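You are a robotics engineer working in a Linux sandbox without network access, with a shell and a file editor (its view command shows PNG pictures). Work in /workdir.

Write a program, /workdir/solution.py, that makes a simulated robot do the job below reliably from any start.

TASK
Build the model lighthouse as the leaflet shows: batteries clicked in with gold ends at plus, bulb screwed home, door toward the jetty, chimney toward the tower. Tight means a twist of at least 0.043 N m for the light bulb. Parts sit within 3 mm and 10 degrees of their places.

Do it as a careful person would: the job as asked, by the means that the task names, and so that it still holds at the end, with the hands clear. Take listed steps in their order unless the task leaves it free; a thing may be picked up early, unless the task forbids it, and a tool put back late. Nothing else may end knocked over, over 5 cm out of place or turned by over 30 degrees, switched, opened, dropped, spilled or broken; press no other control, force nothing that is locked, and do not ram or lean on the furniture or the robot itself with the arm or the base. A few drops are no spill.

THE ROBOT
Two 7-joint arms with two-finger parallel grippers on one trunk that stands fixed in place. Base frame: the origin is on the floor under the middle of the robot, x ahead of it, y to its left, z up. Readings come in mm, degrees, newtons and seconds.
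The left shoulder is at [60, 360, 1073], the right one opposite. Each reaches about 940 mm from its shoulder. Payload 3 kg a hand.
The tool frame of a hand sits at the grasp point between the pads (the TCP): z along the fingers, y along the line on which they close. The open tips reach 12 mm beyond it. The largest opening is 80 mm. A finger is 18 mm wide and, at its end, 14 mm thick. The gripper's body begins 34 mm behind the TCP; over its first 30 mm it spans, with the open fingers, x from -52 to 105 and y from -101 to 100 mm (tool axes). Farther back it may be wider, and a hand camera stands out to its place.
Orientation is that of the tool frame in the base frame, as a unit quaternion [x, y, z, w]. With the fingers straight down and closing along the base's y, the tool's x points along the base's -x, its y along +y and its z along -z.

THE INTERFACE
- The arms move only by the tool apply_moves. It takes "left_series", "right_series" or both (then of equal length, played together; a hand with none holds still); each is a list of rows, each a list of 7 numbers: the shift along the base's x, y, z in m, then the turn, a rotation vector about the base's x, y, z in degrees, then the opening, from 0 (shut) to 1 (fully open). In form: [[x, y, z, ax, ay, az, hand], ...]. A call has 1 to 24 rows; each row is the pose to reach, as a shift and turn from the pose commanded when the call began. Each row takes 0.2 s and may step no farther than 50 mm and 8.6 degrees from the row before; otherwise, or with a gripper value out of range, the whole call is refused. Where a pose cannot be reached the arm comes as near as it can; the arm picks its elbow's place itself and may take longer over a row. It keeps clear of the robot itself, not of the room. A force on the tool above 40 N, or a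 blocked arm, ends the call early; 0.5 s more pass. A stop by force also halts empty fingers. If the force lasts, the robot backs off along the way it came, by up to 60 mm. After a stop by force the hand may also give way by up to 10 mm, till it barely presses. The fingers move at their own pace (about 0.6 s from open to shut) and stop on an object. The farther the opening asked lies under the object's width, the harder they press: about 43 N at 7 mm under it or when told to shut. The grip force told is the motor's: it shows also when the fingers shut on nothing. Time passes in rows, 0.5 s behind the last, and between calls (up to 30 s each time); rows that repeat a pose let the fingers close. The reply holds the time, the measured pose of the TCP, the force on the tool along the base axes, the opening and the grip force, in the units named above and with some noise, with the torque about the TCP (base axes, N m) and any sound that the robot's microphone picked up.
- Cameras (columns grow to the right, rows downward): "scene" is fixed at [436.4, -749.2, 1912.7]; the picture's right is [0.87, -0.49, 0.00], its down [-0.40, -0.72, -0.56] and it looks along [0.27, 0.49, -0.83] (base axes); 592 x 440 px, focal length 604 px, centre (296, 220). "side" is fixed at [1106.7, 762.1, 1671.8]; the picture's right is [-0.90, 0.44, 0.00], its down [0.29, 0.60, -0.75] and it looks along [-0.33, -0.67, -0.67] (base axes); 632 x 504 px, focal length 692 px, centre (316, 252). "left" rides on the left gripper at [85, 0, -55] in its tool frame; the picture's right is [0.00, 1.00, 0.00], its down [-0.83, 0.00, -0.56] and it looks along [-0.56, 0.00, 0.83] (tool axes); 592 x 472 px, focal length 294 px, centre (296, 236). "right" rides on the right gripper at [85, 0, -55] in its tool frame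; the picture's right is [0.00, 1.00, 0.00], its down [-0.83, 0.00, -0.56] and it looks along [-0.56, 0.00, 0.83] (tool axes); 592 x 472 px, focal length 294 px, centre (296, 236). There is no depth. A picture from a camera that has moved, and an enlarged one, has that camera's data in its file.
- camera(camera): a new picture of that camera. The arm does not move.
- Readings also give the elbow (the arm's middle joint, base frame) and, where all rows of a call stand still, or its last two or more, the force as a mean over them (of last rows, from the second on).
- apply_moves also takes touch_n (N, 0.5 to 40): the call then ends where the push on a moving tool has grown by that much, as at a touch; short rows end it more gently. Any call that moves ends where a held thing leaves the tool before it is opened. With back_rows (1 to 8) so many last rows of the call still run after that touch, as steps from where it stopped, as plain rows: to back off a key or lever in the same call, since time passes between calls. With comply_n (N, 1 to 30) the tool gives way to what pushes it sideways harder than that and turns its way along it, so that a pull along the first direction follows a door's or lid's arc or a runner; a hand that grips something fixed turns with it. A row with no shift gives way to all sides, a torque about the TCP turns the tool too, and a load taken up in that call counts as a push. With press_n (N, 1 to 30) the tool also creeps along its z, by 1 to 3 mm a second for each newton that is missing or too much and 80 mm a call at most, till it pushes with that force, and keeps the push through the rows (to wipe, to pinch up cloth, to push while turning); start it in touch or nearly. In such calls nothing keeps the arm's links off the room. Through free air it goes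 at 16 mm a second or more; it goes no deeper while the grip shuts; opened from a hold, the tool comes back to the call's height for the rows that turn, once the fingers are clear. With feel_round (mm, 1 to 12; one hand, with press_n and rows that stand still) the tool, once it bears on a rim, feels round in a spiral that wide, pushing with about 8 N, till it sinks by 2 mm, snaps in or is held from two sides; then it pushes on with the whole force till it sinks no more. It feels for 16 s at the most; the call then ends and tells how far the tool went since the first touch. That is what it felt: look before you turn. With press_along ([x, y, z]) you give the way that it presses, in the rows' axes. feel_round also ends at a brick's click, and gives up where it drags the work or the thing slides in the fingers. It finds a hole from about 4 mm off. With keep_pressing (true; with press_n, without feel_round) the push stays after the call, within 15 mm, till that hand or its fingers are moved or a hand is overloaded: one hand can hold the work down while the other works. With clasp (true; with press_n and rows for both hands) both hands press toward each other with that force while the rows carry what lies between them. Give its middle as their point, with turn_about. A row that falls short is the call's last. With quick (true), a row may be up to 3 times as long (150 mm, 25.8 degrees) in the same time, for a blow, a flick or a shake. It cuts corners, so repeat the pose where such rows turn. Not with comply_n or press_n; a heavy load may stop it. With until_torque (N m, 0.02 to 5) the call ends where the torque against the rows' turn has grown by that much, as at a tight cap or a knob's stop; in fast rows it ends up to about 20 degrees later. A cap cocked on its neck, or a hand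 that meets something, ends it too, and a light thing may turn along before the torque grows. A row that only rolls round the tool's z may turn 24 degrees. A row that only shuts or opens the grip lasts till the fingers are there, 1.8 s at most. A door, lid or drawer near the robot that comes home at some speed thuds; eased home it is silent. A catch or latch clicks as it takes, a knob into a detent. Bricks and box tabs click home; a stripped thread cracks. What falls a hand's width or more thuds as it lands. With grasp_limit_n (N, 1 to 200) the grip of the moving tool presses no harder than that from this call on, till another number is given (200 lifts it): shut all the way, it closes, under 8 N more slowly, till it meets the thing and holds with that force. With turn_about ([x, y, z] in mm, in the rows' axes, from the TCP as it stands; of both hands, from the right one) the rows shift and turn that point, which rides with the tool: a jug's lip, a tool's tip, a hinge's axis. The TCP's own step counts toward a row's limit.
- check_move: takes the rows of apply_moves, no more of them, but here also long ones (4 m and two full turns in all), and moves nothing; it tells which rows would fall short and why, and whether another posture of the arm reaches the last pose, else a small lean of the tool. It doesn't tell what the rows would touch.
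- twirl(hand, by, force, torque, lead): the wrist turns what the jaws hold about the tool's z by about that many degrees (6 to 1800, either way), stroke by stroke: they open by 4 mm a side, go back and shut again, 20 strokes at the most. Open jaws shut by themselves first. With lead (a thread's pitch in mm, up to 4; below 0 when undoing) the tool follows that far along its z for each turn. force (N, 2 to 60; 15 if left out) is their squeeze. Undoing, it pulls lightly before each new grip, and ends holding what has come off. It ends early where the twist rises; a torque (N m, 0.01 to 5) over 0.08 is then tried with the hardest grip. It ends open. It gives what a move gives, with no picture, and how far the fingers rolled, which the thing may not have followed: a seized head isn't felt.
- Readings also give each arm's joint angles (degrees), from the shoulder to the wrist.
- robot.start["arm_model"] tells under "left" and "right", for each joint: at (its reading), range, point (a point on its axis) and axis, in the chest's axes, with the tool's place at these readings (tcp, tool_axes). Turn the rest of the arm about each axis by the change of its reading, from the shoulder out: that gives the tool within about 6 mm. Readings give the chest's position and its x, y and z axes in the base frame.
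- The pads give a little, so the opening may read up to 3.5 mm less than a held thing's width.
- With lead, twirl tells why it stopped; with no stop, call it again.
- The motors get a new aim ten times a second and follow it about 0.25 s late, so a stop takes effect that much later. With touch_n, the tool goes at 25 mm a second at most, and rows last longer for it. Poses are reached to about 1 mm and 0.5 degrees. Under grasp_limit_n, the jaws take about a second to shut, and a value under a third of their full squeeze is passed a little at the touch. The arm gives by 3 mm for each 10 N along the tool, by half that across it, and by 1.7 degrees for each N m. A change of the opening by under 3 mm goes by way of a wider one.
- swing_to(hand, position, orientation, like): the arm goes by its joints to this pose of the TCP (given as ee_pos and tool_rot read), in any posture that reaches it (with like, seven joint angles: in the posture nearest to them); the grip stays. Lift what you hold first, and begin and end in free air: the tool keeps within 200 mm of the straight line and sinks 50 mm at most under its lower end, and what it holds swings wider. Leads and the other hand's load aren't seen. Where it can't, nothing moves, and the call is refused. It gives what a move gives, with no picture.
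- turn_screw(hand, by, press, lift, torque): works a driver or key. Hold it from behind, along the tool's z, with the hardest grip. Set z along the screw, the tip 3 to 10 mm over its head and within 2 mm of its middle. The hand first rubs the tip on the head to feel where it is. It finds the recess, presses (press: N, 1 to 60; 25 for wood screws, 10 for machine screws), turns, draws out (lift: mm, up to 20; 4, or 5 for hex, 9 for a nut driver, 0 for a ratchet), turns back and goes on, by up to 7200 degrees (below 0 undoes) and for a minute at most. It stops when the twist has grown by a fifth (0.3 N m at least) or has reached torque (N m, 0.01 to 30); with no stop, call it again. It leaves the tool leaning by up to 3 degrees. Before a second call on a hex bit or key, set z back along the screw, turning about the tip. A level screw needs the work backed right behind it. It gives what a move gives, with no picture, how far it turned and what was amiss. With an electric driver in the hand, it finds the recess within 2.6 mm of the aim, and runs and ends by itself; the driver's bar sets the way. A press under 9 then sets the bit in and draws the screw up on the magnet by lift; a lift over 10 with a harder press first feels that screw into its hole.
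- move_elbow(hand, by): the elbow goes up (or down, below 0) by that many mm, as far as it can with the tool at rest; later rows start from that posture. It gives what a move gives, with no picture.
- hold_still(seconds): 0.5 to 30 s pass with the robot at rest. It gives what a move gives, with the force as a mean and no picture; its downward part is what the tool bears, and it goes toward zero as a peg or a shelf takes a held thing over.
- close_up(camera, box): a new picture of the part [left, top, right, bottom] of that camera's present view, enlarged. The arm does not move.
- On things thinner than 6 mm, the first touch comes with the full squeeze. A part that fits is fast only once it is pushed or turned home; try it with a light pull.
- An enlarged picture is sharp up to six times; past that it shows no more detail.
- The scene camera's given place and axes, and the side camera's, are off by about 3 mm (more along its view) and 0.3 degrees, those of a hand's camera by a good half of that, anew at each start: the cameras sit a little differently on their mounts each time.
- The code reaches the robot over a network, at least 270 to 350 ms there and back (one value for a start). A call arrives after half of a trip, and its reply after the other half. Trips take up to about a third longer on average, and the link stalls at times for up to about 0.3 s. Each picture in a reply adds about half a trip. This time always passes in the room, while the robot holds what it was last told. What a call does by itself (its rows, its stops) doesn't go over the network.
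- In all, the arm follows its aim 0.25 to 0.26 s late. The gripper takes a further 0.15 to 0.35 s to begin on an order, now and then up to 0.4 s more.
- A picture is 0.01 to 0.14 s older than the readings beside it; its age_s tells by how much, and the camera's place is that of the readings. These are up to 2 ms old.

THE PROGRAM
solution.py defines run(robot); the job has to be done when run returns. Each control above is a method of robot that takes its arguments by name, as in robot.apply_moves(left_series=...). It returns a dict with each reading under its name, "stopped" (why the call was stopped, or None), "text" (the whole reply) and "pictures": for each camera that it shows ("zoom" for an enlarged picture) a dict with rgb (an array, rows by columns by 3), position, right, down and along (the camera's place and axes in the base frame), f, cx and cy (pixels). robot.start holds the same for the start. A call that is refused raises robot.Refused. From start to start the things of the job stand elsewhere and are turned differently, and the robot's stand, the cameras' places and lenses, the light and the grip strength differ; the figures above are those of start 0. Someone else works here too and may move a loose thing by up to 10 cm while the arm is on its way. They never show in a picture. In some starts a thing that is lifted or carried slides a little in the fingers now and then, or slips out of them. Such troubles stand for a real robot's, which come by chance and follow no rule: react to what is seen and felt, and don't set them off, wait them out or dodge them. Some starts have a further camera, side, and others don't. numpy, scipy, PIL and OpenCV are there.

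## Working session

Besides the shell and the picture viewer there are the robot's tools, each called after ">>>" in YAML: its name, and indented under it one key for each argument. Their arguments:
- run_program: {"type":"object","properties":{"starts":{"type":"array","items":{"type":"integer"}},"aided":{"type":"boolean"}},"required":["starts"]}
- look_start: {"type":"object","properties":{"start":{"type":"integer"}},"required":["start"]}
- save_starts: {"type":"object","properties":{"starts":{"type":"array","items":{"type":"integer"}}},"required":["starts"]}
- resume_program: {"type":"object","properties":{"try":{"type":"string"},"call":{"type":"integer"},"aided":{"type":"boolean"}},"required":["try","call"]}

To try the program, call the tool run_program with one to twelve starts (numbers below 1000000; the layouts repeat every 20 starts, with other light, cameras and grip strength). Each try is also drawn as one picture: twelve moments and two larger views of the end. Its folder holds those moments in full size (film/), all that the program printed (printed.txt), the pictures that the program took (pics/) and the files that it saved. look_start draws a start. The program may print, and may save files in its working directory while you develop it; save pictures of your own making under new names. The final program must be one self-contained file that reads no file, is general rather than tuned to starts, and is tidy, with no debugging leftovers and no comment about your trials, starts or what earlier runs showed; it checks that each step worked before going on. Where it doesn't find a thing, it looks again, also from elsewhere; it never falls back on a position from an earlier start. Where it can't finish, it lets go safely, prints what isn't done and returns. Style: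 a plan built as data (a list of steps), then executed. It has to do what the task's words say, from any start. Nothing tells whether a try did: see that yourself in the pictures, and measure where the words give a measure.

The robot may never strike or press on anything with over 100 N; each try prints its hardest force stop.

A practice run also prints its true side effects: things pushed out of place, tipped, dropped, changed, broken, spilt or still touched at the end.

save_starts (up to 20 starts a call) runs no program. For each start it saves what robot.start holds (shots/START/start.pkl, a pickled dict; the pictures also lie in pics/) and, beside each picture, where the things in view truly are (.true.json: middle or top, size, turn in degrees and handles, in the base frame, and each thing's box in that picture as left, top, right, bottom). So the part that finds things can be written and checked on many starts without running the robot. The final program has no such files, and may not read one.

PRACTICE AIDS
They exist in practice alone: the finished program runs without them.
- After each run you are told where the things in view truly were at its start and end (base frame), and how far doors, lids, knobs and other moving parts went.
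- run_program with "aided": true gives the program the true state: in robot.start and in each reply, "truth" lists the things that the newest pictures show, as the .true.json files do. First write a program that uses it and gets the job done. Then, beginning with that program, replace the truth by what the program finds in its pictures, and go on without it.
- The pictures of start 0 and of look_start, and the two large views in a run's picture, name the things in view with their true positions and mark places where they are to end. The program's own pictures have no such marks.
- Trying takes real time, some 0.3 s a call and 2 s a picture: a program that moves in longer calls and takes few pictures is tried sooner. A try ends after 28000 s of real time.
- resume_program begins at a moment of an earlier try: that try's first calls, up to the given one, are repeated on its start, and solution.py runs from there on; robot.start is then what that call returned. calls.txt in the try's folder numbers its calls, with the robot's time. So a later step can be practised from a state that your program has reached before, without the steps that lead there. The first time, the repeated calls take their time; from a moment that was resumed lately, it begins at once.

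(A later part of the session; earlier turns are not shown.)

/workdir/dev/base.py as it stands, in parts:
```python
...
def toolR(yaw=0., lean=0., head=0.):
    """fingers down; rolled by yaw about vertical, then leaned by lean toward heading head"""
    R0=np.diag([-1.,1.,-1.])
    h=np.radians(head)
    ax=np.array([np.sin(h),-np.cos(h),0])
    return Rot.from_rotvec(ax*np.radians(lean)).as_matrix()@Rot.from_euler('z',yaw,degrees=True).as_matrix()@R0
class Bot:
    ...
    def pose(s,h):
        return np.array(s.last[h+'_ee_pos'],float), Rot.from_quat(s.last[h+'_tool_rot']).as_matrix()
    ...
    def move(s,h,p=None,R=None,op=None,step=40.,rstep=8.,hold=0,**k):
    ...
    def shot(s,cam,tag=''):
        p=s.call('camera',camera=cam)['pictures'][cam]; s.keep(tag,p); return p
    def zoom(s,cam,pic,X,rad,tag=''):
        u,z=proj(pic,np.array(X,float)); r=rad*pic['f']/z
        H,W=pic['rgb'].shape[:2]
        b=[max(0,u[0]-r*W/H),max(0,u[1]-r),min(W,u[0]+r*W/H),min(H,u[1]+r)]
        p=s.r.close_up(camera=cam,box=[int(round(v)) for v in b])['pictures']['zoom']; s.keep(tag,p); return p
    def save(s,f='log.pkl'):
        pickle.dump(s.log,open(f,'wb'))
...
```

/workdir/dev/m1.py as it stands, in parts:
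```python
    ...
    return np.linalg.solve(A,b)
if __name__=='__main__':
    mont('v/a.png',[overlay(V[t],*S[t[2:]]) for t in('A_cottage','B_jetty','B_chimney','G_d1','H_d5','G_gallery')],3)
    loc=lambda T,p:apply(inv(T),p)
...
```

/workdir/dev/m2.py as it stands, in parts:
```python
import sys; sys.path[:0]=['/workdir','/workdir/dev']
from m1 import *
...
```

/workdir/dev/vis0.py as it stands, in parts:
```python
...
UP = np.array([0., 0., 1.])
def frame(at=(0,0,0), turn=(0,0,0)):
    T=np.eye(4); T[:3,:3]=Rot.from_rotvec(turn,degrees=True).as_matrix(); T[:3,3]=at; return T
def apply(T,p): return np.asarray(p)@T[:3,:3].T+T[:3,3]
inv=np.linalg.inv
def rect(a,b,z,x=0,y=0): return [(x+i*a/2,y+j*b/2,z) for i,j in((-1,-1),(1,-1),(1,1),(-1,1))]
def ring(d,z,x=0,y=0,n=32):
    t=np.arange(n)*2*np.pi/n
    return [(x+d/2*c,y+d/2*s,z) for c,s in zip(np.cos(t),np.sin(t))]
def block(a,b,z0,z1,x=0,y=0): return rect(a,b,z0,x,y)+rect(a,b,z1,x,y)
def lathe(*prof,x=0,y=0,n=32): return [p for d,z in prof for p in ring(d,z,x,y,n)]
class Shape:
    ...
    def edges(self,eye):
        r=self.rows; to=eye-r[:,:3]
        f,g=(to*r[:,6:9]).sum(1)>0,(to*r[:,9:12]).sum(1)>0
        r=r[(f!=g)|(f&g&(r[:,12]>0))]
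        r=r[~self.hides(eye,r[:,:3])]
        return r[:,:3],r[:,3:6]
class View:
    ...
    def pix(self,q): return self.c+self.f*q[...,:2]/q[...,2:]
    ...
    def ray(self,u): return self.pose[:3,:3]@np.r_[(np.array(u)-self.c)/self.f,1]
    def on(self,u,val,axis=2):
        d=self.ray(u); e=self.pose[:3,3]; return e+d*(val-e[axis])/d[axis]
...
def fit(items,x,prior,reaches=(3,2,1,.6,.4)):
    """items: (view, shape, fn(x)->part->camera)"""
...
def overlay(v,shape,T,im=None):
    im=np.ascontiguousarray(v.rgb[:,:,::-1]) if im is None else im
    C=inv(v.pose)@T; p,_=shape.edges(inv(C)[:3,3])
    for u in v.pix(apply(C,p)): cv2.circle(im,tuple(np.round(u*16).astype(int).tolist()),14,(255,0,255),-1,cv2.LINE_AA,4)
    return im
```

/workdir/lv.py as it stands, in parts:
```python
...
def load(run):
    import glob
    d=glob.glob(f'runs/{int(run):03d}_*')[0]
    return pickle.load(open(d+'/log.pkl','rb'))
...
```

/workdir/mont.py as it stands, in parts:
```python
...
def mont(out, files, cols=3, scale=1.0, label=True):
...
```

>>> run_program:
  starts: [12]
  aided: true

```text
start 12: the program ran to its end; ended at 111 s after 74 calls; force stops 0; side effects: none; picture: runs/005_start12/film.png
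truly, at the start (base frame, mm): cottage middle [845.0, -290.0, 764.0], turned -90.0 degrees; cottage roof middle [755.0, -292.0, 768.0], turned -90.0 degrees; chimney middle [687.0, -355.0, 761.0], turned -90.0 degrees; jetty middle [683.0, -280.0, 754.0], turned -90.0 degrees; widest tower drum middle [850.0, 95.0, 760.0], turned -90.0 degrees; wide tower drum middle [760.0, 30.0, 760.0], turned -90.0 degrees; middling tower drum middle [825.0, 170.0, 760.0], turned -90.0 degrees; narrow tower drum middle [760.0, 108.0, 760.0], turned -90.0 degrees; narrowest tower drum middle [747.0, 175.0, 760.0], turned -90.0 degrees; gallery middle [850.0, 8.0, 755.0], turned -90.0 degrees; lantern middle [840.0, -390.0, 765.0], turned -90.0 degrees; lantern dome middle [765.0, -392.0, 766.0], turned -90.0 degrees; battery middle [690.0, 130.0, 756.0], turned -90.0 degrees; battery middle [690.0, 40.0, 756.0], turned -90.0 degrees; light bulb middle [695.0, -415.0, 766.0], turned -90.0 degrees; orange t-shirt middle [717.0, 315.0, 765.0]
truly, at the end (base frame, mm): cottage middle [845.0, -290.0, 764.0], turned -90.0 degrees; cottage roof middle [755.0, -292.0, 768.0], turned -90.0 degrees; chimney middle [687.0, -355.0, 761.0], turned -90.0 degrees; jetty middle [683.0, -280.0, 754.0], turned -90.0 degrees; widest tower drum middle [850.0, 95.0, 760.0], turned -90.0 degrees; wide tower drum middle [760.0, 30.0, 760.0], turned -90.0 degrees; middling tower drum middle [825.0, 170.0, 760.0], turned -90.0 degrees; narrow tower drum middle [760.0, 108.0, 760.0], turned -90.0 degrees; narrowest tower drum middle [747.0, 175.0, 760.0], turned -90.0 degrees; gallery middle [850.0, 8.0, 755.0], turned -90.0 degrees; lantern middle [840.0, -390.0, 765.0], turned -90.0 degrees;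 lantern dome middle [765.0, -392.0, 766.0], turned -90.0 degrees; battery middle [690.0, 130.0, 756.0], turned -90.0 degrees; battery middle [690.0, 40.0, 756.0], turned -90.0 degrees; light bulb middle [695.0, -415.0, 766.0], turned -90.0 degrees; teal t-shirt middle [698.0, -555.0, 762.0]
2] [0. 0. 0.] None F [0.1, 0.7, -0.5] w 80.0 q [1.9, 23.8, 3.8, 104.5, -1.9, 51.8, 6.6] []
    [0, 0, -1] end [ 0.1 -0.5  0.2] +.5 [ 0.1 -0.4  0.3] +2.5 [ 0.1 -0.4  0.3] cam-base off [0.6 0.4 0.2]
move right [ 700.5 -300.   949. ] err [ 0.1 -0.4  0.3] [0. 0. 0.] None F [-0.1, -0.1, -0.3] w 80.0 q [1.9, 23.8, 3.8, 104.5, -1.9, 51.8, 6.6] []
    [0, 0, 0] end [ 0.1 -0.4  0.3] +.5 [ 0.1 -0.4  0.3] +2.5 [ 0.1 -0.4  0.3] cam-base off [0.6 0.4 0.2]
move right [ 700.5 -300.   899. ] err [-0.6 -0.9 -0.9] [ 0.    0.   -0.11] None F [-0.1, 0.2, -0.4] w 80.0 q [2.0, 28.1, 3.5, 106.0, -2.3, 46.0, 6.8] []
    [0, 0, -50] end [-0.6 -0.9 -0.9] +.5 [-0.8 -1.5 -1.8] +2.5 [-0.8 -1.5 -1.8] cam-base off [ 0.5  0.6 -0.2]
move right [ 700.5 -300.   949. ] err [-0.3  1.2 -0.8] [0. 0. 0.] None F [-0.2, 0.0, -0.2] w 80.0 q [2.1, 23.8, 3.7, 104.6, -1.9, 51.6, 6.7] []
    [0, 0, 50] end [-0.3  1.2 -0.8] +.5 [-0.1  0.9 -0.4] +2.5 [-0.1  0.9 -0.3] cam-base off [ 0.9   0.13 -0.1 ]
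move right [ 750.5 -300.   949. ] err [-0.1  1.   0.2] [0.   0.11 0.  ] None F [-0.1, -0.5, -0.4] w 80.0 q [2.2, 32.4, 3.4, 90.6, -2.2, 57.2, 6.3] []
    [50, 0, 0] end [-0.1  1.   0.2] +.5 [-0.4  1.   0.3] +2.5 [-0.4  1.   0.3] cam-base off [ 0.6  0.4 -0.2]
move right [ 700.5 -300.   949. ] err [-1.   1.6  0. ] [ 0.   -0.11 -0.11] None F [0.7, 0.3, -0.4] w 80.0 q [2.1, 23.5, 3.7, 104.9, -1.9, 51.5, 6.8] []
    [-50, 0, 0] end [-1.   1.6  0. ] +.5 [-0.7  1.7  0.3] +2.5 [-0.7  1.6  0.4] cam-base off [ 0.7   0.13 -0.1 ]
move right [ 700. -300.  950.] err [ 1.2  0.2 -0.8] [-0.16  0.32  0.08] None F [-0.1, -0.5, -1.0] w 80.0 q [-10.0, 25.0, 17.1, 103.9, -9.0, 52.8, -79.0] []
    b end [ 1.2  0.2 -0.8] +.5 [ 1.5  0.4 -0.3] +2.5 [ 1.5  0.4 -0.4] cam-base off [ 0.71  0.42 -0.12]
move right [ 700. -300.  950.] err [-0.2  0.2 -0.6] [-0.11 -0.23 -0.11] None F [0.3, -0.2, -0.3] w 80.0 q [-22.5, 27.0, 31.2, 104.4, -17.2, 53.1, -163.6] []
    b end [-0.2  0.2 -0.6] +.5 [-0.1  0.1 -0.7] +2.5 [-0.1  0.1 -0.7] cam-base off [ 1.02  0.56 -0.04]
move right [ 800. -100.  950.] err [0.3 0.6 2. ] [-0.1   0.07 -0.13] None F [-0.2, -0.9, 0.7] w 80.0 q [-2.2, 42.2, 26.3, 87.1, -29.5, 31.5, -143.4] []
    b end [0.3 0.6 2. ] +.5 [0.  1.1 1.1] +2.5 [0.  1.1 1.2] cam-base off [1.   0.48 0.09]
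move right [ 550. -400.  900.] err [0.5 0.  0. ] [ 0.08 -0.24 -0.08] None F [0.6, -0.4, -0.7] w 80.0 q [-17.9, 6.8, 13.0, 139.0, -2.5, 34.1, -92.8] []
    b end [0.5 0.  0. ] +.5 [ 1.  -0.1  0.2] +2.5 [ 1.  -0.1  0.3] cam-base off [0.42 0.1  0.4 ]
```

```bash
cd /workdir; cut -c1-330 runs/005*/printed.txt | sed 's/ F .* q / /'
```

```text
['stopped', 'text', 'taken', 'truth', 'pictures']
taken
['stopped', 'text', '5.90 times; it has an f, cx and cy of its own', 'truth', 'pictures']
5.90 times; it has an f, cx and cy of its own
move right [ 700. -300.  950.] err [-0.9 -0.5  0.1] [0.   0.23 0.  ] None [1.8, 23.6, 3.8, 104.6, -1.9, 52.0, 6.6] []
    a end [-0.9 -0.5  0.1] +.5 [-1.1 -0.3 -0.8] +2.5 [-1.1 -0.3 -0.8] cam-base off [0.7  0.33 0.  ]
move right [ 701. -300.  950.] err [-0.3  0.3 -0.8] [0. 0. 0.] None [1.9, 23.8, 3.8, 104.4, -2.0, 51.8, 6.7] []
    [1, 0, 0] end [-0.3  0.3 -0.8] +.5 [-0.6  0.5 -0.6] +2.5 [-0.6  0.5 -0.6] cam-base off [ 0.5  0.6 -0.1]
move right [ 702. -300.  950.] err [-0.2 -0.1 -0.3] [0. 0. 0.] None [1.9, 23.9, 3.8, 104.2, -2.0, 52.0, 6.6] []
    [1, 0, 0] end [-0.2 -0.1 -0.3] +.5 [-0.3 -0.1 -0.4] +2.5 [-0.3 -0.1 -0.4] cam-base off [0.7 0.5 0. ]
move right [ 701. -300.  950.] err [ 0.1  0.5 -0.3] [0. 0. 0.] None [1.9, 23.8, 3.8, 104.4, -2.0, 51.9, 6.7] []
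    [-1, 0, 0] end [ 0.1  0.5 -0.3] +.5 [ 0.1  0.4 -0.3] +2.5 [ 0.1  0.4 -0.3] cam-base off [ 0.3  0.7 -0.3]
move right [ 700.5 -300.   950. ] err [ 0.6  0.4 -0.3] [0. 0. 0.] None [1.9, 23.8, 3.8, 104.4, -2.0, 51.9, 6.7] []
    [-0.5, 0, 0] end [ 0.6  0.4 -0.3] +.5 [ 0.6  0.4 -0.3] +2.5 [ 0.6  0.4 -0.3] cam-base off [ 0.4  0.7 -0.3]
move right [ 700.5 -299.5  950. ] err [ 0.   1.5 -0.6] [0. 0. 0.] None [2.0, 23.8, 3.9, 104.4, -2.0, 51.9, 6.8] []
    [0, 0.5, 0] end [ 0.   1.5 -0.6] +.5 [ 0.   1.4 -0.6] +2.5 [ 0.   1.4 -0.6] cam-base off [0.9 0.4 0.2]
move right [ 700.5 -299.   950. ] err [ 0.   0.9 -0.6] [0. 0. 0.] None [2.0, 23.8, 3.8, 104.4, -2.0, 51.9, 6.8] []
    [0, 0.5, 0] end [ 0.   0.9 -0.6] +.5 [ 0.   0.9 -0.6] +2.5 [ 0.   0.9 -0.6] cam-base off [0.9 0.5 0.2]
move right [ 700.5 -300.   950. ] err [0.4 0.5 0.8] [0. 0. 0.] None [1.9, 23.7, 3.8, 104.3, -1.9, 52.0, 6.7] []
    [0, -1, 0] end [0.4 0.5 0.8] +.5 [0.4 0.6 0.7] +2.5 [0.4 0.6 0.7] cam-base off [ 0.6  0.4 -0.1]
move right [ 700.5 -300.   949. ] err [ 0.1 -0.5  0.2] [0. 0. 0.] None [1.9, 23.8, 3.8, 104.5, -1.9, 51.8, 6.6] []
    [0, 0, -1] end [ 0.1 -0.5  0.2] +.5 [ 0.1 -0.4  0.3] +2.5 [ 0.1 -0.4  0.3] cam-base off [0.6 0.4 0.2]
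move right [ 700.5 -300.   949. ] err [ 0.1 -0.4  0.3] [0. 0. 0.] None [1.9, 23.8, 3.8, 104.5, -1.9, 51.8, 6.6] []
    [0, 0, 0] end [ 0.1 -0.4  0.3] +.5 [ 0.1 -0.4  0.3] +2.5 [ 0.1 -0.4  0.3] cam-base off [0.6 0.4 0.2]
move right [ 700.5 -300.   899. ] err [-0.6 -0.9 -0.9] [ 0.    0.   -0.11] None [2.0, 28.1, 3.5, 106.0, -2.3, 46.0, 6.8] []
    [0, 0, -50] end [-0.6 -0.9 -0.9] +.5 [-0.8 -1.5 -1.8] +2.5 [-0.8 -1.5 -1.8] cam-base off [ 0.5  0.6 -0.2]
move right [ 700.5 -300.   949. ] err [-0.3  1.2 -0.8] [0. 0. 0.] None [2.1, 23.8, 3.7, 104.6, -1.9, 51.6, 6.7] []
    [0, 0, 50] end [-0.3  1.2 -0.8] +.5 [-0.1  0.9 -0.4] +2.5 [-0.1  0.9 -0.3] cam-base off [ 0.9   0.13 -0.1 ]
move right [ 750.5 -300.   949. ] err [-0.1  1.   0.2] [0.   0.11 0.  ] None [2.2, 32.4, 3.4, 90.6, -2.2, 57.2, 6.3] []
    [50, 0, 0] end [-0.1  1.   0.2] +.5 [-0.4  1.   0.3] +2.5 [-0.4  1.   0.3] cam-base off [ 0.6  0.4 -0.2]
move right [ 700.5 -300.   949. ] err [-1.   1.6  0. ] [ 0.   -0.11 -0.11] None [2.1, 23.5, 3.7, 104.9, -1.9, 51.5, 6.8] []
    [-50, 0, 0] end [-1.   1.6  0. ] +.5 [-0.7  1.7  0.3] +2.5 [-0.7  1.6  0.4] cam-base off [ 0.7   0.13 -0.1 ]
move right [ 700. -300.  950.] err [ 1.2  0.2 -0.8] [-0.16  0.32  0.08] None [-10.0, 25.0, 17.1, 103.9, -9.0, 52.8, -79.0] []
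    b end [ 1.2  0.2 -0.8] +.5 [ 1.5  0.4 -0.3] +2.5 [ 1.5  0.4 -0.4] cam-base off [ 0.71  0.42 -0.12]
move right [ 700. -300.  950.] err [-0.2  0.2 -0.6] [-0.11 -0.23 -0.11] None [-22.5, 27.0, 31.2, 104.4, -17.2, 53.1, -163.6] []
    b end [-0.2  0.2 -0.6] +.5 [-0.1  0.1 -0.7] +2.5 [-0.1  0.1 -0.7] cam-base off [ 1.02  0.56 -0.04]
move right [ 800. -100.  950.] err [0.3 0.6 2. ] [-0.1   0.07 -0.13] None [-2.2, 42.2, 26.3, 87.1, -29.5, 31.5, -143.4] []
    b end [0.3 0.6 2. ] +.5 [0.  1.1 1.1] +2.5 [0.  1.1 1.2] cam-base off [1.   0.48 0.09]
move right [ 550. -400.  900.] err [0.5 0.  0. ] [ 0.08 -0.24 -0.08] None [-17.9, 6.8, 13.0, 139.0, -2.5, 34.1, -92.8] []
    b end [0.5 0.  0. ] +.5 [ 1.  -0.1  0.2] +2.5 [ 1.  -0.1  0.3] cam-base off [0.42 0.1  0.4 ]
```

```bash
cd /workdir; cat > dev/m3.py <<'EOF'
import sys; sys.path[:0]=['/workdir','/workdir/dev']
from vis0 import *; from lv import load; from mont import mont
np.set_printoptions(precision=2,suppress=True,linewidth=150)
L=load(4); L3=load(3)
at=lambda x,y:frame((x,y,748),(0,0,-90))
CAL={'right':(frame((-1.4,-1.4,0),(.04,-.01,-.06)),np.array([-.85,-.3,-.3])),'left':(frame((.76,.23,.73),(.21,.05,.02)),np.array([1.36,.34,-.4]))}
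def mk(p,h):
    v=View(p,CAL[h][0]); v.pose[:3,3]+=CAL[h][1]; return v
V={t:mk(p,'left' if t[0] in 'GH' else 'right') for t,p,s in L}
V.update({'Z%d'%i:mk(p,'right') for i,(t,p,s) in enumerate(L3) if t!='g'})
def tri(*obs):
    A=0;b=0
    for t,u in obs:
        d=V[t].ray(u); d/=np.linalg.norm(d); P=np.eye(3)-np.outer(d,d); A=A+P; b=b+P@V[t].pose[:3,3]
    return np.linalg.solve(A,b)
loc=lambda T,p:apply(inv(T),p)
def score(v,shape,T):
    C=inv(v.pose)@T; p,t=shape.edges(inv(C)[:3,3]); q=apply(C,p); u=v.pix(q)
    d=v.pix(apply(C,p+.01*t))-u; d/=np.linalg.norm(d,axis=1,keepdims=True)+1e-9; n=np.c_[-d[:,1],d[:,0]]
    k=max(1,.12*v.f/np.median(q[:,2]))
    g=lambda xy:cv2.remap(v.im,xy[None].astype(np.float32),None,cv2.INTER_LINEAR,borderMode=cv2.BORDER_REPLICATE)[0]
    return np.sqrt(np.linalg.norm(g(u+k*n)-g(u-k*n),axis=1)).mean()
def tune(make,P,T,tags,fixed=(),span=1.0):
    P=dict(P); Ts={}
    for it in range(3):
        s=make(**P)
        for t in tags:
            v=V[t]; x,q=fit([(v,s,lambda x:inv(v.pose)@frame(x)@T)],[0,0,0],[.1]*3,(1.5,1,.6,.4) if it else (1,.6)); Ts[t]=frame(x)@T
        for k in P:
            if k in fixed: continue
            ds=np.linspace(-span,span,11)/(1+it)
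            sc=[sum(score(V[t],s,Ts[t]) for t in tags) for s in [make(**{**P,k:P[k]+d}) for d in ds]]
            P[k]=round(float(P[k]+ds[np.argmax(sc)]),2)
    print(P,[ (Ts[t][:3,3]-T[:3,3]).round(1).tolist() for t in tags])
    return [overlay(V[t],make(**P),Ts[t]) for t in tags]
if __name__=='__main__':
    T=at(740,-120)
    print([k for k in V if k[0]=='Z'])
    z=lambda x,y:('Z4',(x-592,y-472))
    print('plate',[loc(T,V['Z4'].on(z(*u)[1],756)) for u in((623,527),(1173,527),(1105,865),(675,865))])
    print('rocktop',[loc(T,V['Z4'].on(z(*u)[1],772)) for u in((681,692),(920,667),(1089,683),(1129,737),(1115,816),(1078,850),(845,872),(688,858),(665,762))])
    print('rockfoot',[loc(T,V['Z4'].on(z(*u)[1],756)) for u in((683,673),(921,646),(1087,663),(1126,718))])
    print('rail',[loc(T,V['Z4'].on(z(*u)[1],756)) for u in((808,497),(988,497),(988,524),(618,637),(641,785),(1172,637))])
    print('plate edge',[loc(T,V['C_pegs'].on(u,672,0)) for u in((100,105),(100,163))],'rail',[loc(T,tri(('C_pegs',a),('E_pegs',b))) for a,b in (((311,99),(503,229)),((311,56),(489,203)))])
    print('board',[V['A_lantern'].on(u,748) for u in((28,432),(500,432))],V['A_full'].on((300,20),748))
    ims=[]
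    bat=lambda d,l0,l1,band,cap:Shape([[(z,x,y+7.6) for x,y,z in lathe((d-1,l0),(d,l0+.6),(d,l1-.6),(d-1,l1))],[(z,x,y+7.6) for x,y,z in lathe((5,l1),(5,cap),n=12)]],[([(band,d/2*np.cos(a),7.6+d/2*np.sin(a)),(band,d/2*np.cos(a+np.pi/12),7.6+d/2*np.sin(a+np.pi/12))],(0,np.cos(a),np.sin(a))) for a in np.arange(24)*np.pi/12])
    ims+=tune(bat,dict(d=14.2,l0=-25,l1=24,band=9,cap=25),at(690,130),['G_bat','H_bat'])
    bulb=lambda d0,z0,d1,z1,d2,z2,d3,z3,d4:Shape([lathe((d0,z0),(d1,z1),(d2,z2),(d3,z3),(d4,33),n=16),block(24,24,0,13)])
    ims+=tune(bulb,dict(d0=12,z0=14,d1=16,z1=17,d2=17,z2=27,d3=13,z3=31,d4=6),at(695,-415),['A_bulb','B_bulb','F_bulb'],span=1.5)
    dome=lambda z0,z1,d2,z2,k0,k1,kz,k2:Shape([lathe((42,z0),(42,z1),(d2,z2)),lathe((k0,z2),(k1,kz),(k2,37),n=16)])
    ims+=tune(dome,dict(z0=6,z1=15,d2=7,z2=29,k0=6,k1=8,kz=32,k2=3),at(765,-392),['A_dome','B_dome','F_dome'],span=1.5)
    gal=lambda di,df,zf,dh:Shape([lathe((54,0),(54,15))],[(ring(di,15),UP)])
    ims+=tune(gal,dict(di=44,df=40,zf=6,dh=15.2),at(850,8),['G_gallery'],fixed=('df','zf','dh'))
    mont('v/a.png',ims,3,0.8)
    T=at(850,8)
    for z in(753,754,755): print('gallery floor',z,[loc(T,V['G_gallery'].on(u,z)) for u in((124,210),(280,351),(219,237),(334,245))])
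EOF
python3 dev/m3.py
```

```text
['Z0', 'Z1', 'Z2', 'Z3', 'Z4', 'Z13', 'Z14', 'Z15']
plate [array([ 91.69, -67.26,   8.  ]), array([-91.94, -67.31,   8.  ]), array([-92.06,  68.81,   8.  ]), array([92.21, 68.88,  8.  ])]
rocktop [array([ 75.89, -15.68,  24.  ]), array([ -8.23, -24.85,  24.  ]), array([-67.78, -19.05,  24.  ]), array([-85.63,   1.59,  24.  ]), array([-86.36,  35.04,  24.  ]), array([-74.32,  50.79,  24.  ]), array([18.93, 61.5 , 24.  ]), array([82.02, 54.69, 24.  ]), array([85.34, 11.8 , 24.  ])]
rockfoot [array([ 78.03, -16.62,   8.  ]), array([ -9.42, -26.8 ,   8.  ]), array([-70.5 , -20.47,   8.  ]), array([-88.73,   1.17,   8.  ])]
rail [array([ 29.56, -76.51,   8.  ]), array([-29.38, -76.53,   8.  ]), array([-30.1 , -68.23,   8.  ]), array([ 99.72, -30.07,   8.  ]), array([100.77,  30.13,   8.  ]), array([-99.57, -30.12,   8.  ])]
plate edge [array([ 55.26, -68.  ,   0.66]), array([ 54.71, -68.  ,   9.59])] rail [array([ 29.88, -75.97,   6.97]), array([ 29.91, -76.05,   0.48])]
board [array([ 890.41, -439.98,  748.  ]), array([ 890.34, -369.23,  748.  ])] [ 665.55 -342.64  748.  ]Traceback (most recent call last):
  File "/workdir/dev/m3.py", line 48, in <module>
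    ims+=tune(bat,dict(d=14.2,l0=-25,l1=24,band=9,cap=25),at(690,130),['G_bat','H_bat'])
         ~~~~^^^^^^^^^^^^^^^^^^^^^^^^^^^^^^^^^^^^^^^^^^^^^^^^^^^^^^^^^^^^^^^^^^^^^^^^^^^
  File "/workdir/dev/m3.py", line 32, in tune
    sc=[sum(score(V[t],s,Ts[t]) for t in tags) for s in [make(**{**P,k:P[k]+d}) for d in ds]]
                                                         ~~~~^^^^^^^^^^^^^^^^^^
  File "/workdir/dev/m3.py", line 47, in <lambda>
    bat=lambda d,l0,l1,band,cap:Shape([[(z,x,y+7.6) for x,y,z in lathe((d-1,l0),(d,l0+.6),(d,l1-.6),(d-1,l1))],[(z,x,y+7.6) for x,y,z in lathe((5,l1),(5,cap),n=12)]],[([(band,d/2*np.cos(a),7.6+d/2*np.sin(a)),(band,d/2*np.cos(a+np.pi/12),7.6+d/2*np.sin(a+np.pi/12))],(0,np.cos(a),np.sin(a))) for a in np.arange(24)*np.pi/12])
                                ~~~~~^^^^^^^^^^^^^^^^^^^^^^^^^^^^^^^^^^^^^^^^^^^^^^^^^^^^^^^^^^^^^^^^^^^^^^^^^^^^^^^^^^^^^^^^^^^^^^^^^^^^^^^^^^^^^^^^^^^^^^^^^^^^^^^^^^^^^^^^^^^^^^^^^^^^^^^^^^^^^^^^^^^^^^^^^^^^^^^^^^^^^^^^^^^^^^^^^^^^^^^^^^^^^^^^^^^^^^^^^^^^^^^^^^^^^^^^^^^^^^^^^^^^^^^^^^^^^^^^^^^^^^^^^^^^^^^^^^^^^^^^^^^^^^^
  File "/workdir/dev/vis0.py", line 20, in __init__
    hull=ConvexHull(pts)
  File "scipy/spatial/_qhull.pyx", line 2492, in scipy.spatial._qhull.ConvexHull.__init__
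  File "scipy/spatial/_qhull.pyx", line 356, in scipy.spatial._qhull._Qhull.__init__
scipy.spatial._qhull.QhullError: QH6013 qhull input error: input is less than 3-dimensional since all points have the same x coordinate   25

While executing:  | qhull i Qt
Options selected for Qhull 2020.2.r 2020/08/31:
  run-id 72214141  incidence  Qtriangulate  _pre-merge  _zero-centrum
  _max-width  5  Error-roundoff 3.1e-14  _one-merge 2.2e-13
  _near-inside 1.1e-12  Visible-distance 6.2e-14  U-max-coplanar 6.2e-14
  Width-outside 1.2e-13  _wide-facet 3.7e-13  _maxoutside 2.5e-13
```

View /workdir/v/a.png

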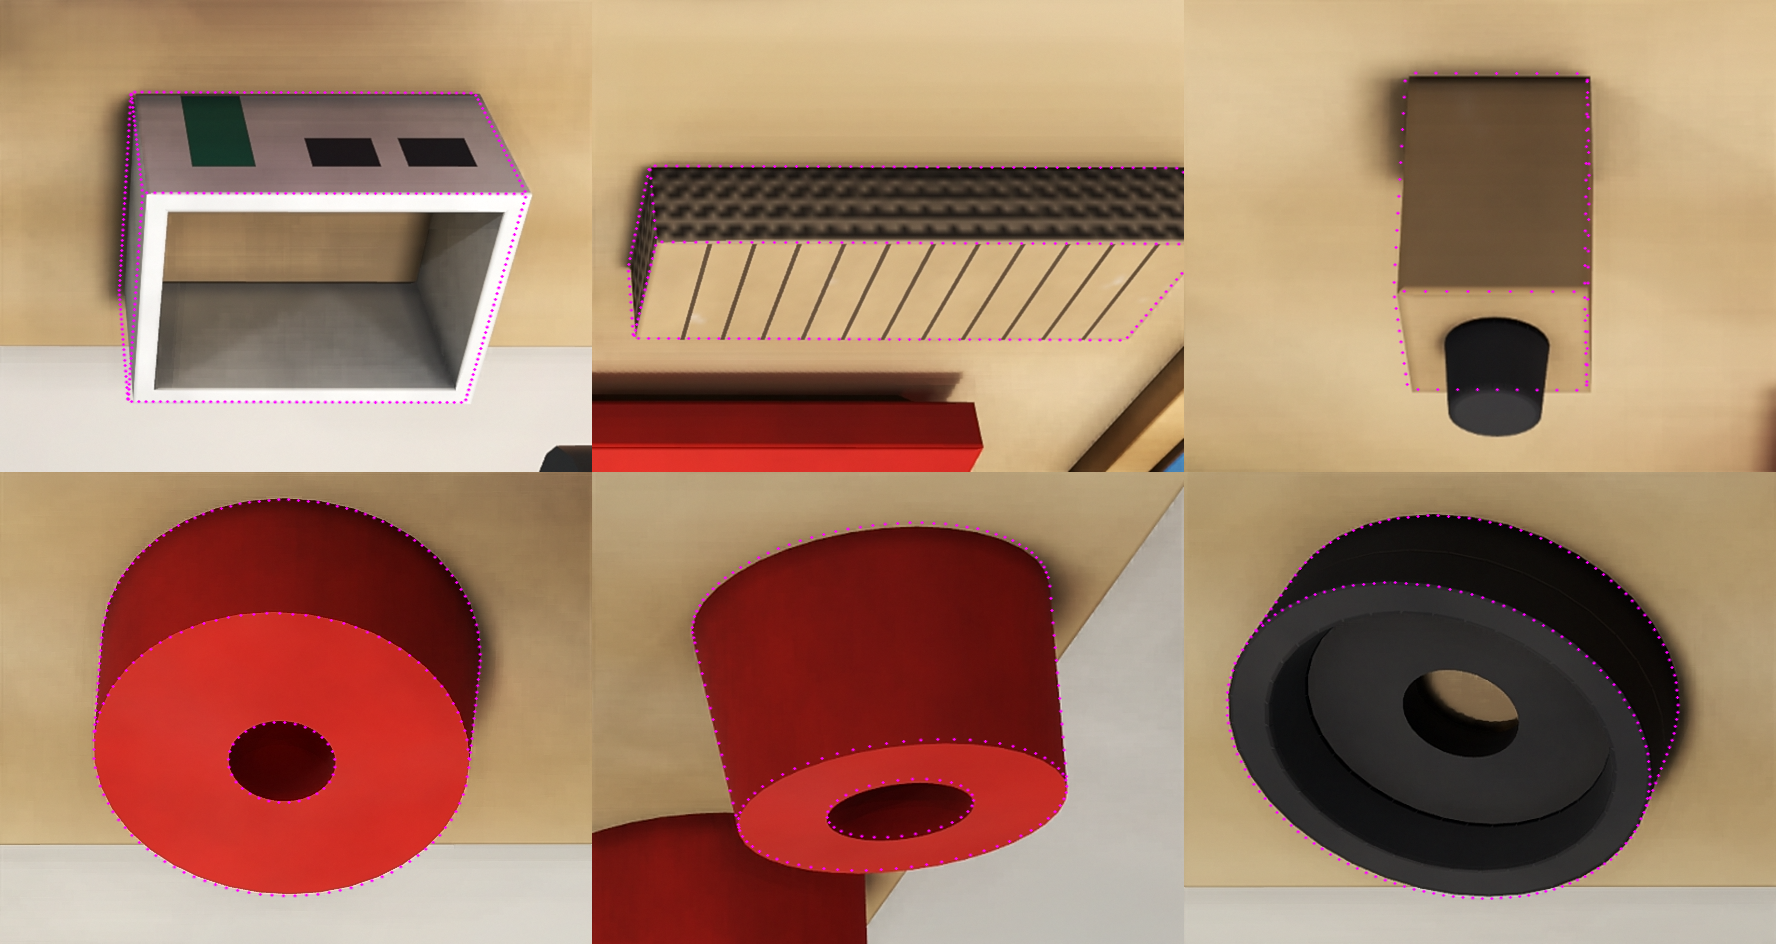

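```bash
cd /workdir; python3 - <<'EOF'
s=open('dev/m3.py').read()
s=s[:s.index("if __name__")]
open('dev/m3.py','w').write(s)
EOF
cat > dev/m4.py <<'EOF'
import sys; sys.path[:0]=['/workdir','/workdir/dev']
from m3 import *
ims=[]
bat=lambda d,l0,l1,band,cap:Shape([[(z,x,y+7.6) for x,y,z in lathe((d-1,l0),(d,l0+.6),(d,l1-.6),(d-1,l1))],[(z,x,y+7.6) for x,y,z in lathe((5,l1-3),(5,cap),n=12)]],[([(band,d/2*np.cos(a),7.6+d/2*np.sin(a)),(band,d/2*np.cos(a+np.pi/12),7.6+d/2*np.sin(a+np.pi/12))],(0,np.cos(a),np.sin(a))) for a in np.arange(24)*np.pi/12])
ims+=tune(bat,dict(d=14.2,l0=-25,l1=24,band=9,cap=25),at(690,130),['G_bat','H_bat'])[1:]
bulb=lambda d0,z0,d1,z1,d2,z2,d3,z3,d4:Shape([lathe((d0,z0),(d1,z1),(d2,z2),(d3,z3),(d4,33),n=16)])
ims+=tune(bulb,dict(d0=12,z0=14,d1=16,z1=17,d2=17,z2=27,d3=13,z3=31,d4=6),at(695,-415),['A_bulb','B_bulb','F_bulb'],span=1.5)[1:]
dome=lambda z0,z1,d2,z2,k0,k1,kz,k2:Shape([lathe((42,z0),(42,z1),(d2,z2)),lathe((k0,z2),(k1,kz),(k2,37),n=16)])
ims+=tune(dome,dict(z0=6,z1=15,d2=7,z2=29,k0=6,k1=8,kz=32,k2=3),at(765,-392),['A_dome','B_dome','F_dome'],span=1.5)[1:2]
gal=lambda di:Shape([lathe((54,0),(54,15))],[(ring(di,15),UP)])
tune(gal,dict(di=44),at(850,8),['G_gallery'])
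roof=lambda z0,z1,a,b,z2,px,pw,pz,pt:Shape([block(76,58,z0,z1)+rect(a,b,z2),block(pw,pw,z2,pz,px)+rect(pt,pt,40,px)])
ims+=tune(roof,dict(z0=6,z1=15,a=60,b=16,z2=30,px=-18,pw=5.4,pz=37,pt=2),at(755,-292),['A_roof','B_roof','F_roof'])[2:]
chim=lambda h,d0,d1:Shape([block(14,14,0,h),lathe((d0,h),(d1,26),n=20)])
tune(chim,dict(h=20,d0=8,d1=7),at(687,-355),['A_chimney','B_chimney','F_chimney'])
lan=lambda do,di,db:Shape([lathe((1.2,0),(1.2,34),x=db/2*np.cos(a),y=db/2*np.sin(a),n=8) for a in np.radians(np.arange(6)*60+30)],[(ring(do,34),UP),(ring(di,34),UP),(ring(do,0),UP)],clear=True)
ims+=tune(lan,dict(do=38,di=32,db=37),at(840,-390),['A_lantern','F_lantern'])[:1]
cot=lambda a,b,d0,d1,dz,w0,w1,w2,w3,z0,z1:Shape([block(70,56,0,32)],[(rect(a,b,32),UP)]+[([(x0,-28,u),(x1,-28,u),(x1,-28,v),(x0,-28,v)],(0,-1,0)) for x0,x1,u,v in((d0,d1,1,dz),(w0,w1,z0,z1),(w2,w3,z0,z1))])
tune(cot,dict(a=62,b=48,d0=14,d1=26,dz=23,w0=-9,w1=3,w2=-27,w3=-15,z0=14,z1=23),at(845,-290),['A_cottage','F_cottage'])
jet=lambda h,x0,dx:Shape([block(74,24,0,h)],[([(x0+dx*k,-12,h),(x0+dx*k,12,h)],UP) for k in range(-5,6)])
ims+=tune(jet,dict(h=13,x0=0,dx=6.17),at(683,-280),['A_jetty','B_jetty','F_jetty'],fixed=('dx','x0'))[2:]
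def cross(x,y,z): 
    q=[(4.5,1.2),(1.2,1.2),(1.2,4.5)]
    return [(x+a*np.cos(t)-b*np.sin(t),y+a*np.sin(t)+b*np.cos(t),z) for t in np.arange(4)*np.pi/2 for a,b in q]
def hold(hx,hy,a,b,z0,z1,wt,w0,w1,w2,bay,px,mx,cz,cl,ci,co):
    sol=[block(a,b,z0,z1,hx,hy)]
    for s in(-1,1):
        sol.append([(hx+s*x,hy+y*b/2,z) for y in(-1,1) for x,z in((a/2,z1),(w0,z1),(w1,wt),(w2,wt))])
        for c in(-1,1): sol.append(block(cl,co-ci,z1,cz,hx,hy+s*bay+c*(ci+co)/2))
    return Shape(sol,[m for s in(-1,1) for m in((cross(hx+px,hy+s*bay,z1),UP),(rect(9,2.4,z1,hx-mx,hy+s*bay),UP))],step=1)
ims+=tune(hold,dict(hx=42,hy=20.3,a=59,b=43,z0=24,z1=27,wt=38.5,w0=26,w1=28,w2=29.3,bay=12,px=18,mx=18,cz=33.4,cl=8,ci=8,co=10.3),at(740,-120),['C_holder','E_holder','D_holder','Z1','Z14'])[:2]
peg=lambda y,x0,x1,z0,z1,z2,d,dt:Shape([lathe((d,z0),(d,z1),(dt,z2),x=x,y=y,n=16) for x in(x0,x1)],step=.7)
tune(peg,dict(y=-48.6,x0=10,x1=60,z0=9,z1=16,z2=19.6,d=5,dt=2),at(740,-120),['C_pegs','E_pegs','Z2'])
post=lambda x,y,d,z0,z1,dt,di:Shape([lathe((d,24),(d,z1),(dt,154),x=x,y=y)],[(ring(di,154,x,y),UP)],step=1)
ims+=tune(post,dict(x=-52,y=20,d=14,z0=142,z1=151,dt=12,di=10.4),at(740,-120),['E_top','Z3'],fixed=('z0',))[1:]
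mont('v/a.png',ims,4,0.75)
T=at(850,8)
for z in(753,754,755): print('gallery floor',z,[loc(T,V['G_gallery'].on(u,z)) for u in((124,210),(280,351),(219,237),(334,245))])
T=at(695,-415)
print('block',[loc(T,tri(('A_bulb',a),('B_bulb',(b[0],b[1]-472)))) for a,b in(((168,101),(137,599)),((445,101),(428,600)),((497,403),(497,749)),((481,95),(444,494)))])
T=at(690,130)
print('cradle',[loc(T,tri(('G_bat',(a[0]-592,a[1]-472)),('H_bat',(b[0]-1184,b[1]-472)))) for a,b in(((736,588),(1330,620)),((1023,588),(1624,620)))])
EOF
python3 dev/m4.py
```

```text
{'d': 14.4, 'l0': -25.0, 'l1': 24.0, 'band': 9.0, 'cap': 24.13} [[0.0, 0.0, -0.0], [-0.0, -0.0, -0.0]]
{'d0': 13.45, 'z0': 12.5, 'd1': 18.35, 'z1': 15.3, 'd2': 17.45, 'z2': 27.15, 'd3': 14.2, 'z3': 31.0, 'd4': 3.95} [[0.0, -0.0, 0.0], [-0.0, -0.0, -0.0], [0.0, -0.0, -0.0]]
{'z0': 5.1, 'z1': 15.85, 'd2': 6.5, 'z2': 30.05, 'k0': 6.3, 'k1': 8.0, 'kz': 33.5, 'k2': 3.7} [[0.0, -0.0, 0.0], [0.0, -0.0, 0.0], [0.0, -0.0, -0.0]]
{'di': 44.0} [[-0.0, 0.0, -0.0]]
{'z0': 6.6, 'z1': 15.0, 'a': 59.9, 'b': 17.0, 'z2': 30.27, 'px': -17.73, 'pw': 4.97, 'pz': 37.87, 'pt': 2.03} [[0.0, 0.0, 0.0], [-0.0, -0.0, -0.0], [0.0, -0.0, -0.0]]
{'h': 20.0, 'd0': 8.0, 'd1': 7.13} [[0.0, -0.0, 0.0], [-0.0, -0.0, -0.0], [0.0, 0.0, -0.0]]
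{'do': 37.87, 'di': 32.2, 'db': 37.67} [[0.0, 0.0, -0.0], [0.0, -0.1, -0.0]]
{'a': 61.7, 'b': 47.3, 'd0': 14.1, 'd1': 25.97, 'dz': 24.3, 'w0': -9.37, 'w1': 3.43, 'w2': -27.3, 'w3': -14.5, 'z0': 15.57, 'z1': 24.27} [[0.0, 0.0, 0.0], [0.0, -0.0, 0.0]]
{'h': 12.93, 'x0': 0, 'dx': 6.17} [[0.0, -0.0, -0.0], [-0.0, -0.0, -0.0], [0.0, -0.0, -0.0]]
{'hx': 42.1, 'hy': 20.17, 'a': 59.73, 'b': 44.83, 'z0': 24.07, 'z1': 27.57, 'wt': 39.03, 'w0': 25.93, 'w1': 29.0, 'w2': 28.97, 'bay': 12.0, 'px': 18.0, 'mx': 17.93, 'cz': 34.47, 'cl': 8.07, 'ci': 8.47, 'co': 10.5} [[0.0, 0.0, 0.0], [0.0, 0.0, 0.0], [-0.0, -0.1, -0.0], [0.0, -0.0, 0.0], [-0.0, -0.0, 0.0]]
{'y': -48.6, 'x0': 10.07, 'x1': 60.1, 'z0': 9.3, 'z1': 17.2, 'z2': 20.2, 'd': 4.93, 'dt': 1.9} [[0.0, 0.0, 0.0], [0.0, -0.0, -0.0], [-0.0, -0.0, 0.0]]
{'x': -51.7, 'y': 20.2, 'd': 14.0, 'z0': 142, 'z1': 152.5, 'dt': 13.43, 'di': 10.6} [[-0.0, 0.0, 0.0], [0.0, -0.0, 0.0]]
gallery floor 753 [array([20.75, -3.14,  5.  ]), array([ 5.67, 22.47,  5.  ]), array([9.14, 1.56, 5.  ]), array([-6.19,  2.99,  5.  ])]
gallery floor 754 [array([20.13, -3.94,  6.  ]), array([ 5.11, 21.54,  6.  ]), array([8.57, 0.74, 6.  ]), array([-6.68,  2.16,  6.  ])]
gallery floor 755 [array([19.5 , -4.74,  7.  ]), array([ 4.56, 20.61,  7.  ]), array([ 8.  , -0.09,  7.  ]), array([-7.17,  1.33,  7.  ])]
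block [array([ 13.03, -12.66,  11.98]), array([-12.86, -12.64,  12.1 ]), array([-12.95,  13.3 ,  12.12]), array([-12.81, -12.58,   0.21])]
cradle [array([15.06, -9.2 ,  3.63]), array([-14.93,  -9.2 ,   3.7 ])]
```

View /workdir/v/a.png

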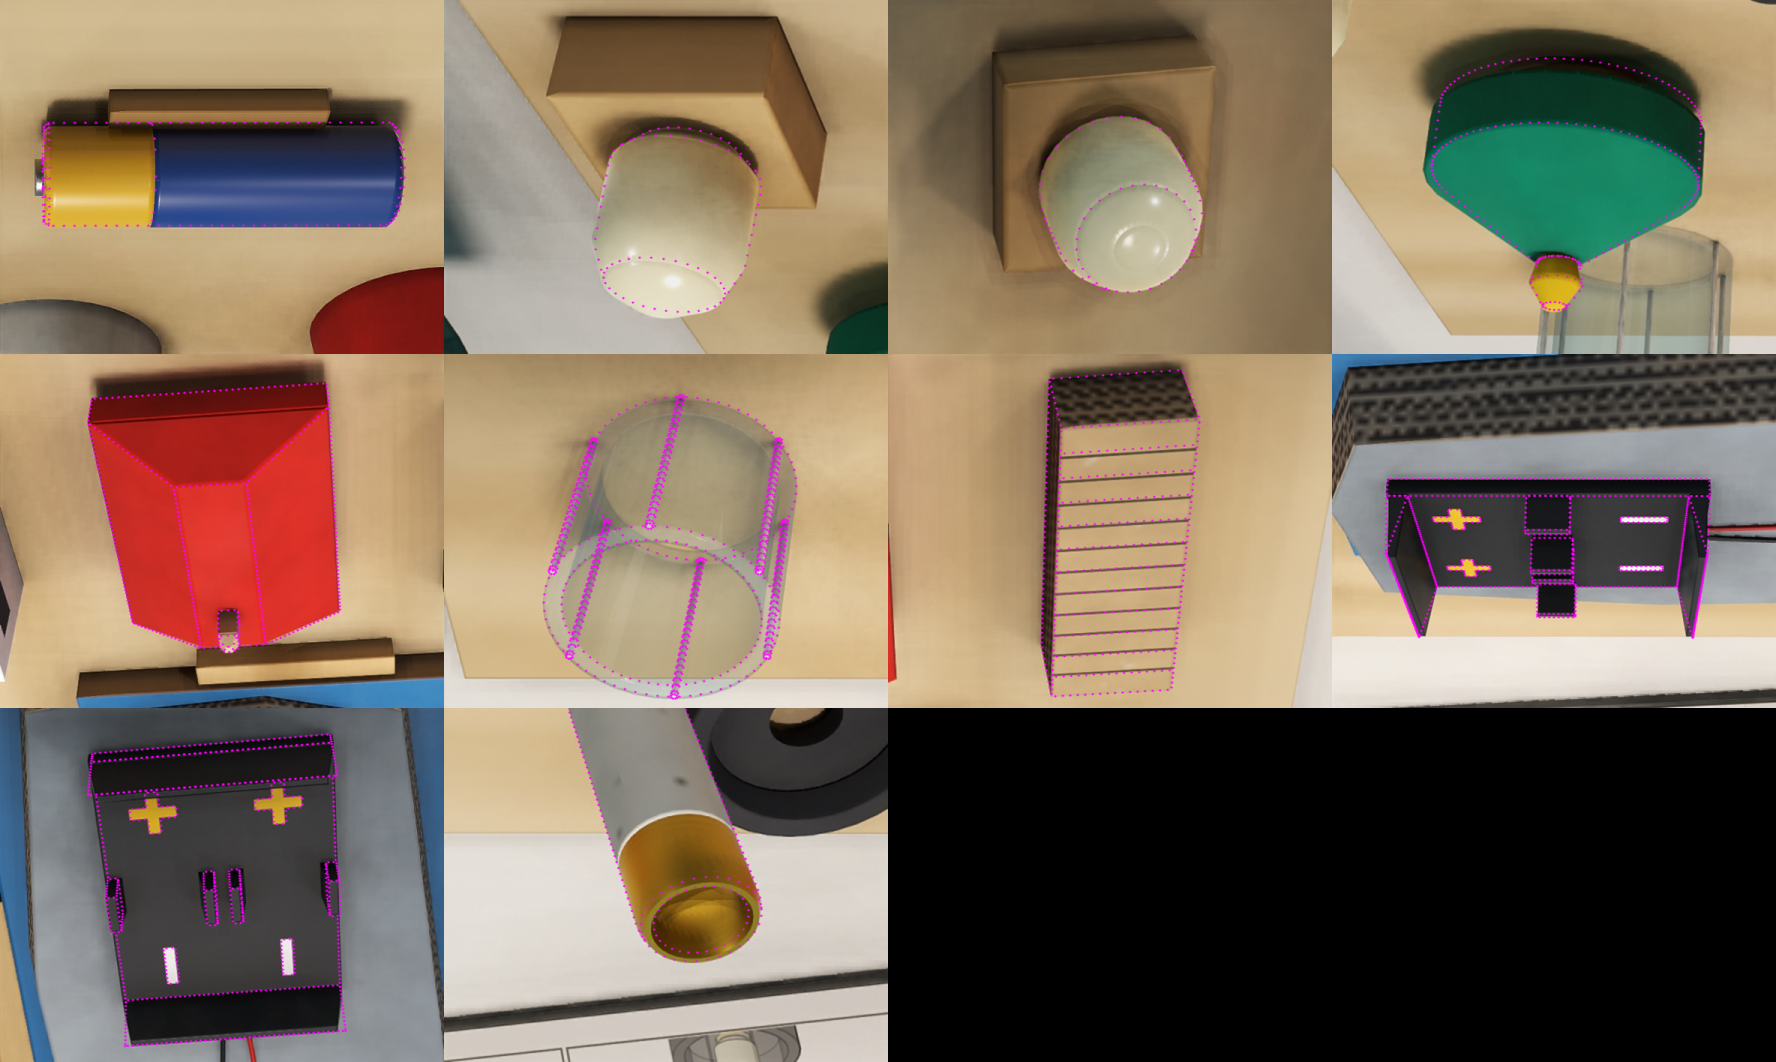

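```bash
cd /workdir; cat > dev/e4.py <<'EOF'
def truth(b,names=None):
    r=b.r.camera(camera='scene')
    for t in r['truth']:
        if names is None or any(n in t['name'] for n in names): print('   T',t['name'],t['centre'],t.get('yaw'),t.get('tilt'))
    return r['pictures']['scene']
def run(robot):
    b=Bot(robot); h='left'
    try:
        b.move(h,[640,150,960],toolR(-100))
        R=toolR(-90-10); b.move(h,[640,0,960],toolR(-60))
        for cam in('scene','side'):
            p=b.shot(cam,'g'); b.zoom(cam,p,[640,0,1010],90,'hand')
        b.move(h,[640,0,960],toolR(-150))
        for cam in('scene','side'):
            p=b.shot(cam,'g'); b.zoom(cam,p,[640,0,1010],90,'hand')
        R=toolR(-198,22,-18)
        b.move(h,[850,95,860],R)
        p=b.shot(h,'pre')
        b.move(h,[850,95,800],R)
        b.move(h,[850,95,765],R,step=10,touch_n=5)
        b.move(h,op=0,hold=5,grasp_limit_n=20)
        b.move(h,[850,95,950],R)
        p=b.shot(h,'held')
        R=toolR(-211,22,-31)
        b.move(h,[760,-68,930],R,hold=2)
        p=b.shot(h,'over')
        p=truth(b,['widest']); b.zoom('scene',p,[760,-68,910],60,'s_over')
        b.move(h,[760,-68,890],R,step=5,touch_n=5,comply_n=2)
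        p=truth(b,['widest']); b.zoom('scene',p,[760,-68,910],60,'s_in')
        b.move(h,[760,-68,850],R,step=4,touch_n=4,comply_n=2)
        p=truth(b,['widest']); b.zoom('scene',p,[760,-68,910],60,'s_in')
        b.move(h,op=.8,hold=5)
        b.move(h,[760,-68,980],R)
        p=truth(b,['widest','isl']); 
    finally: b.save()
EOF
cat dev/base.py dev/e4.py > solution.py
```

```text
(no output)
```

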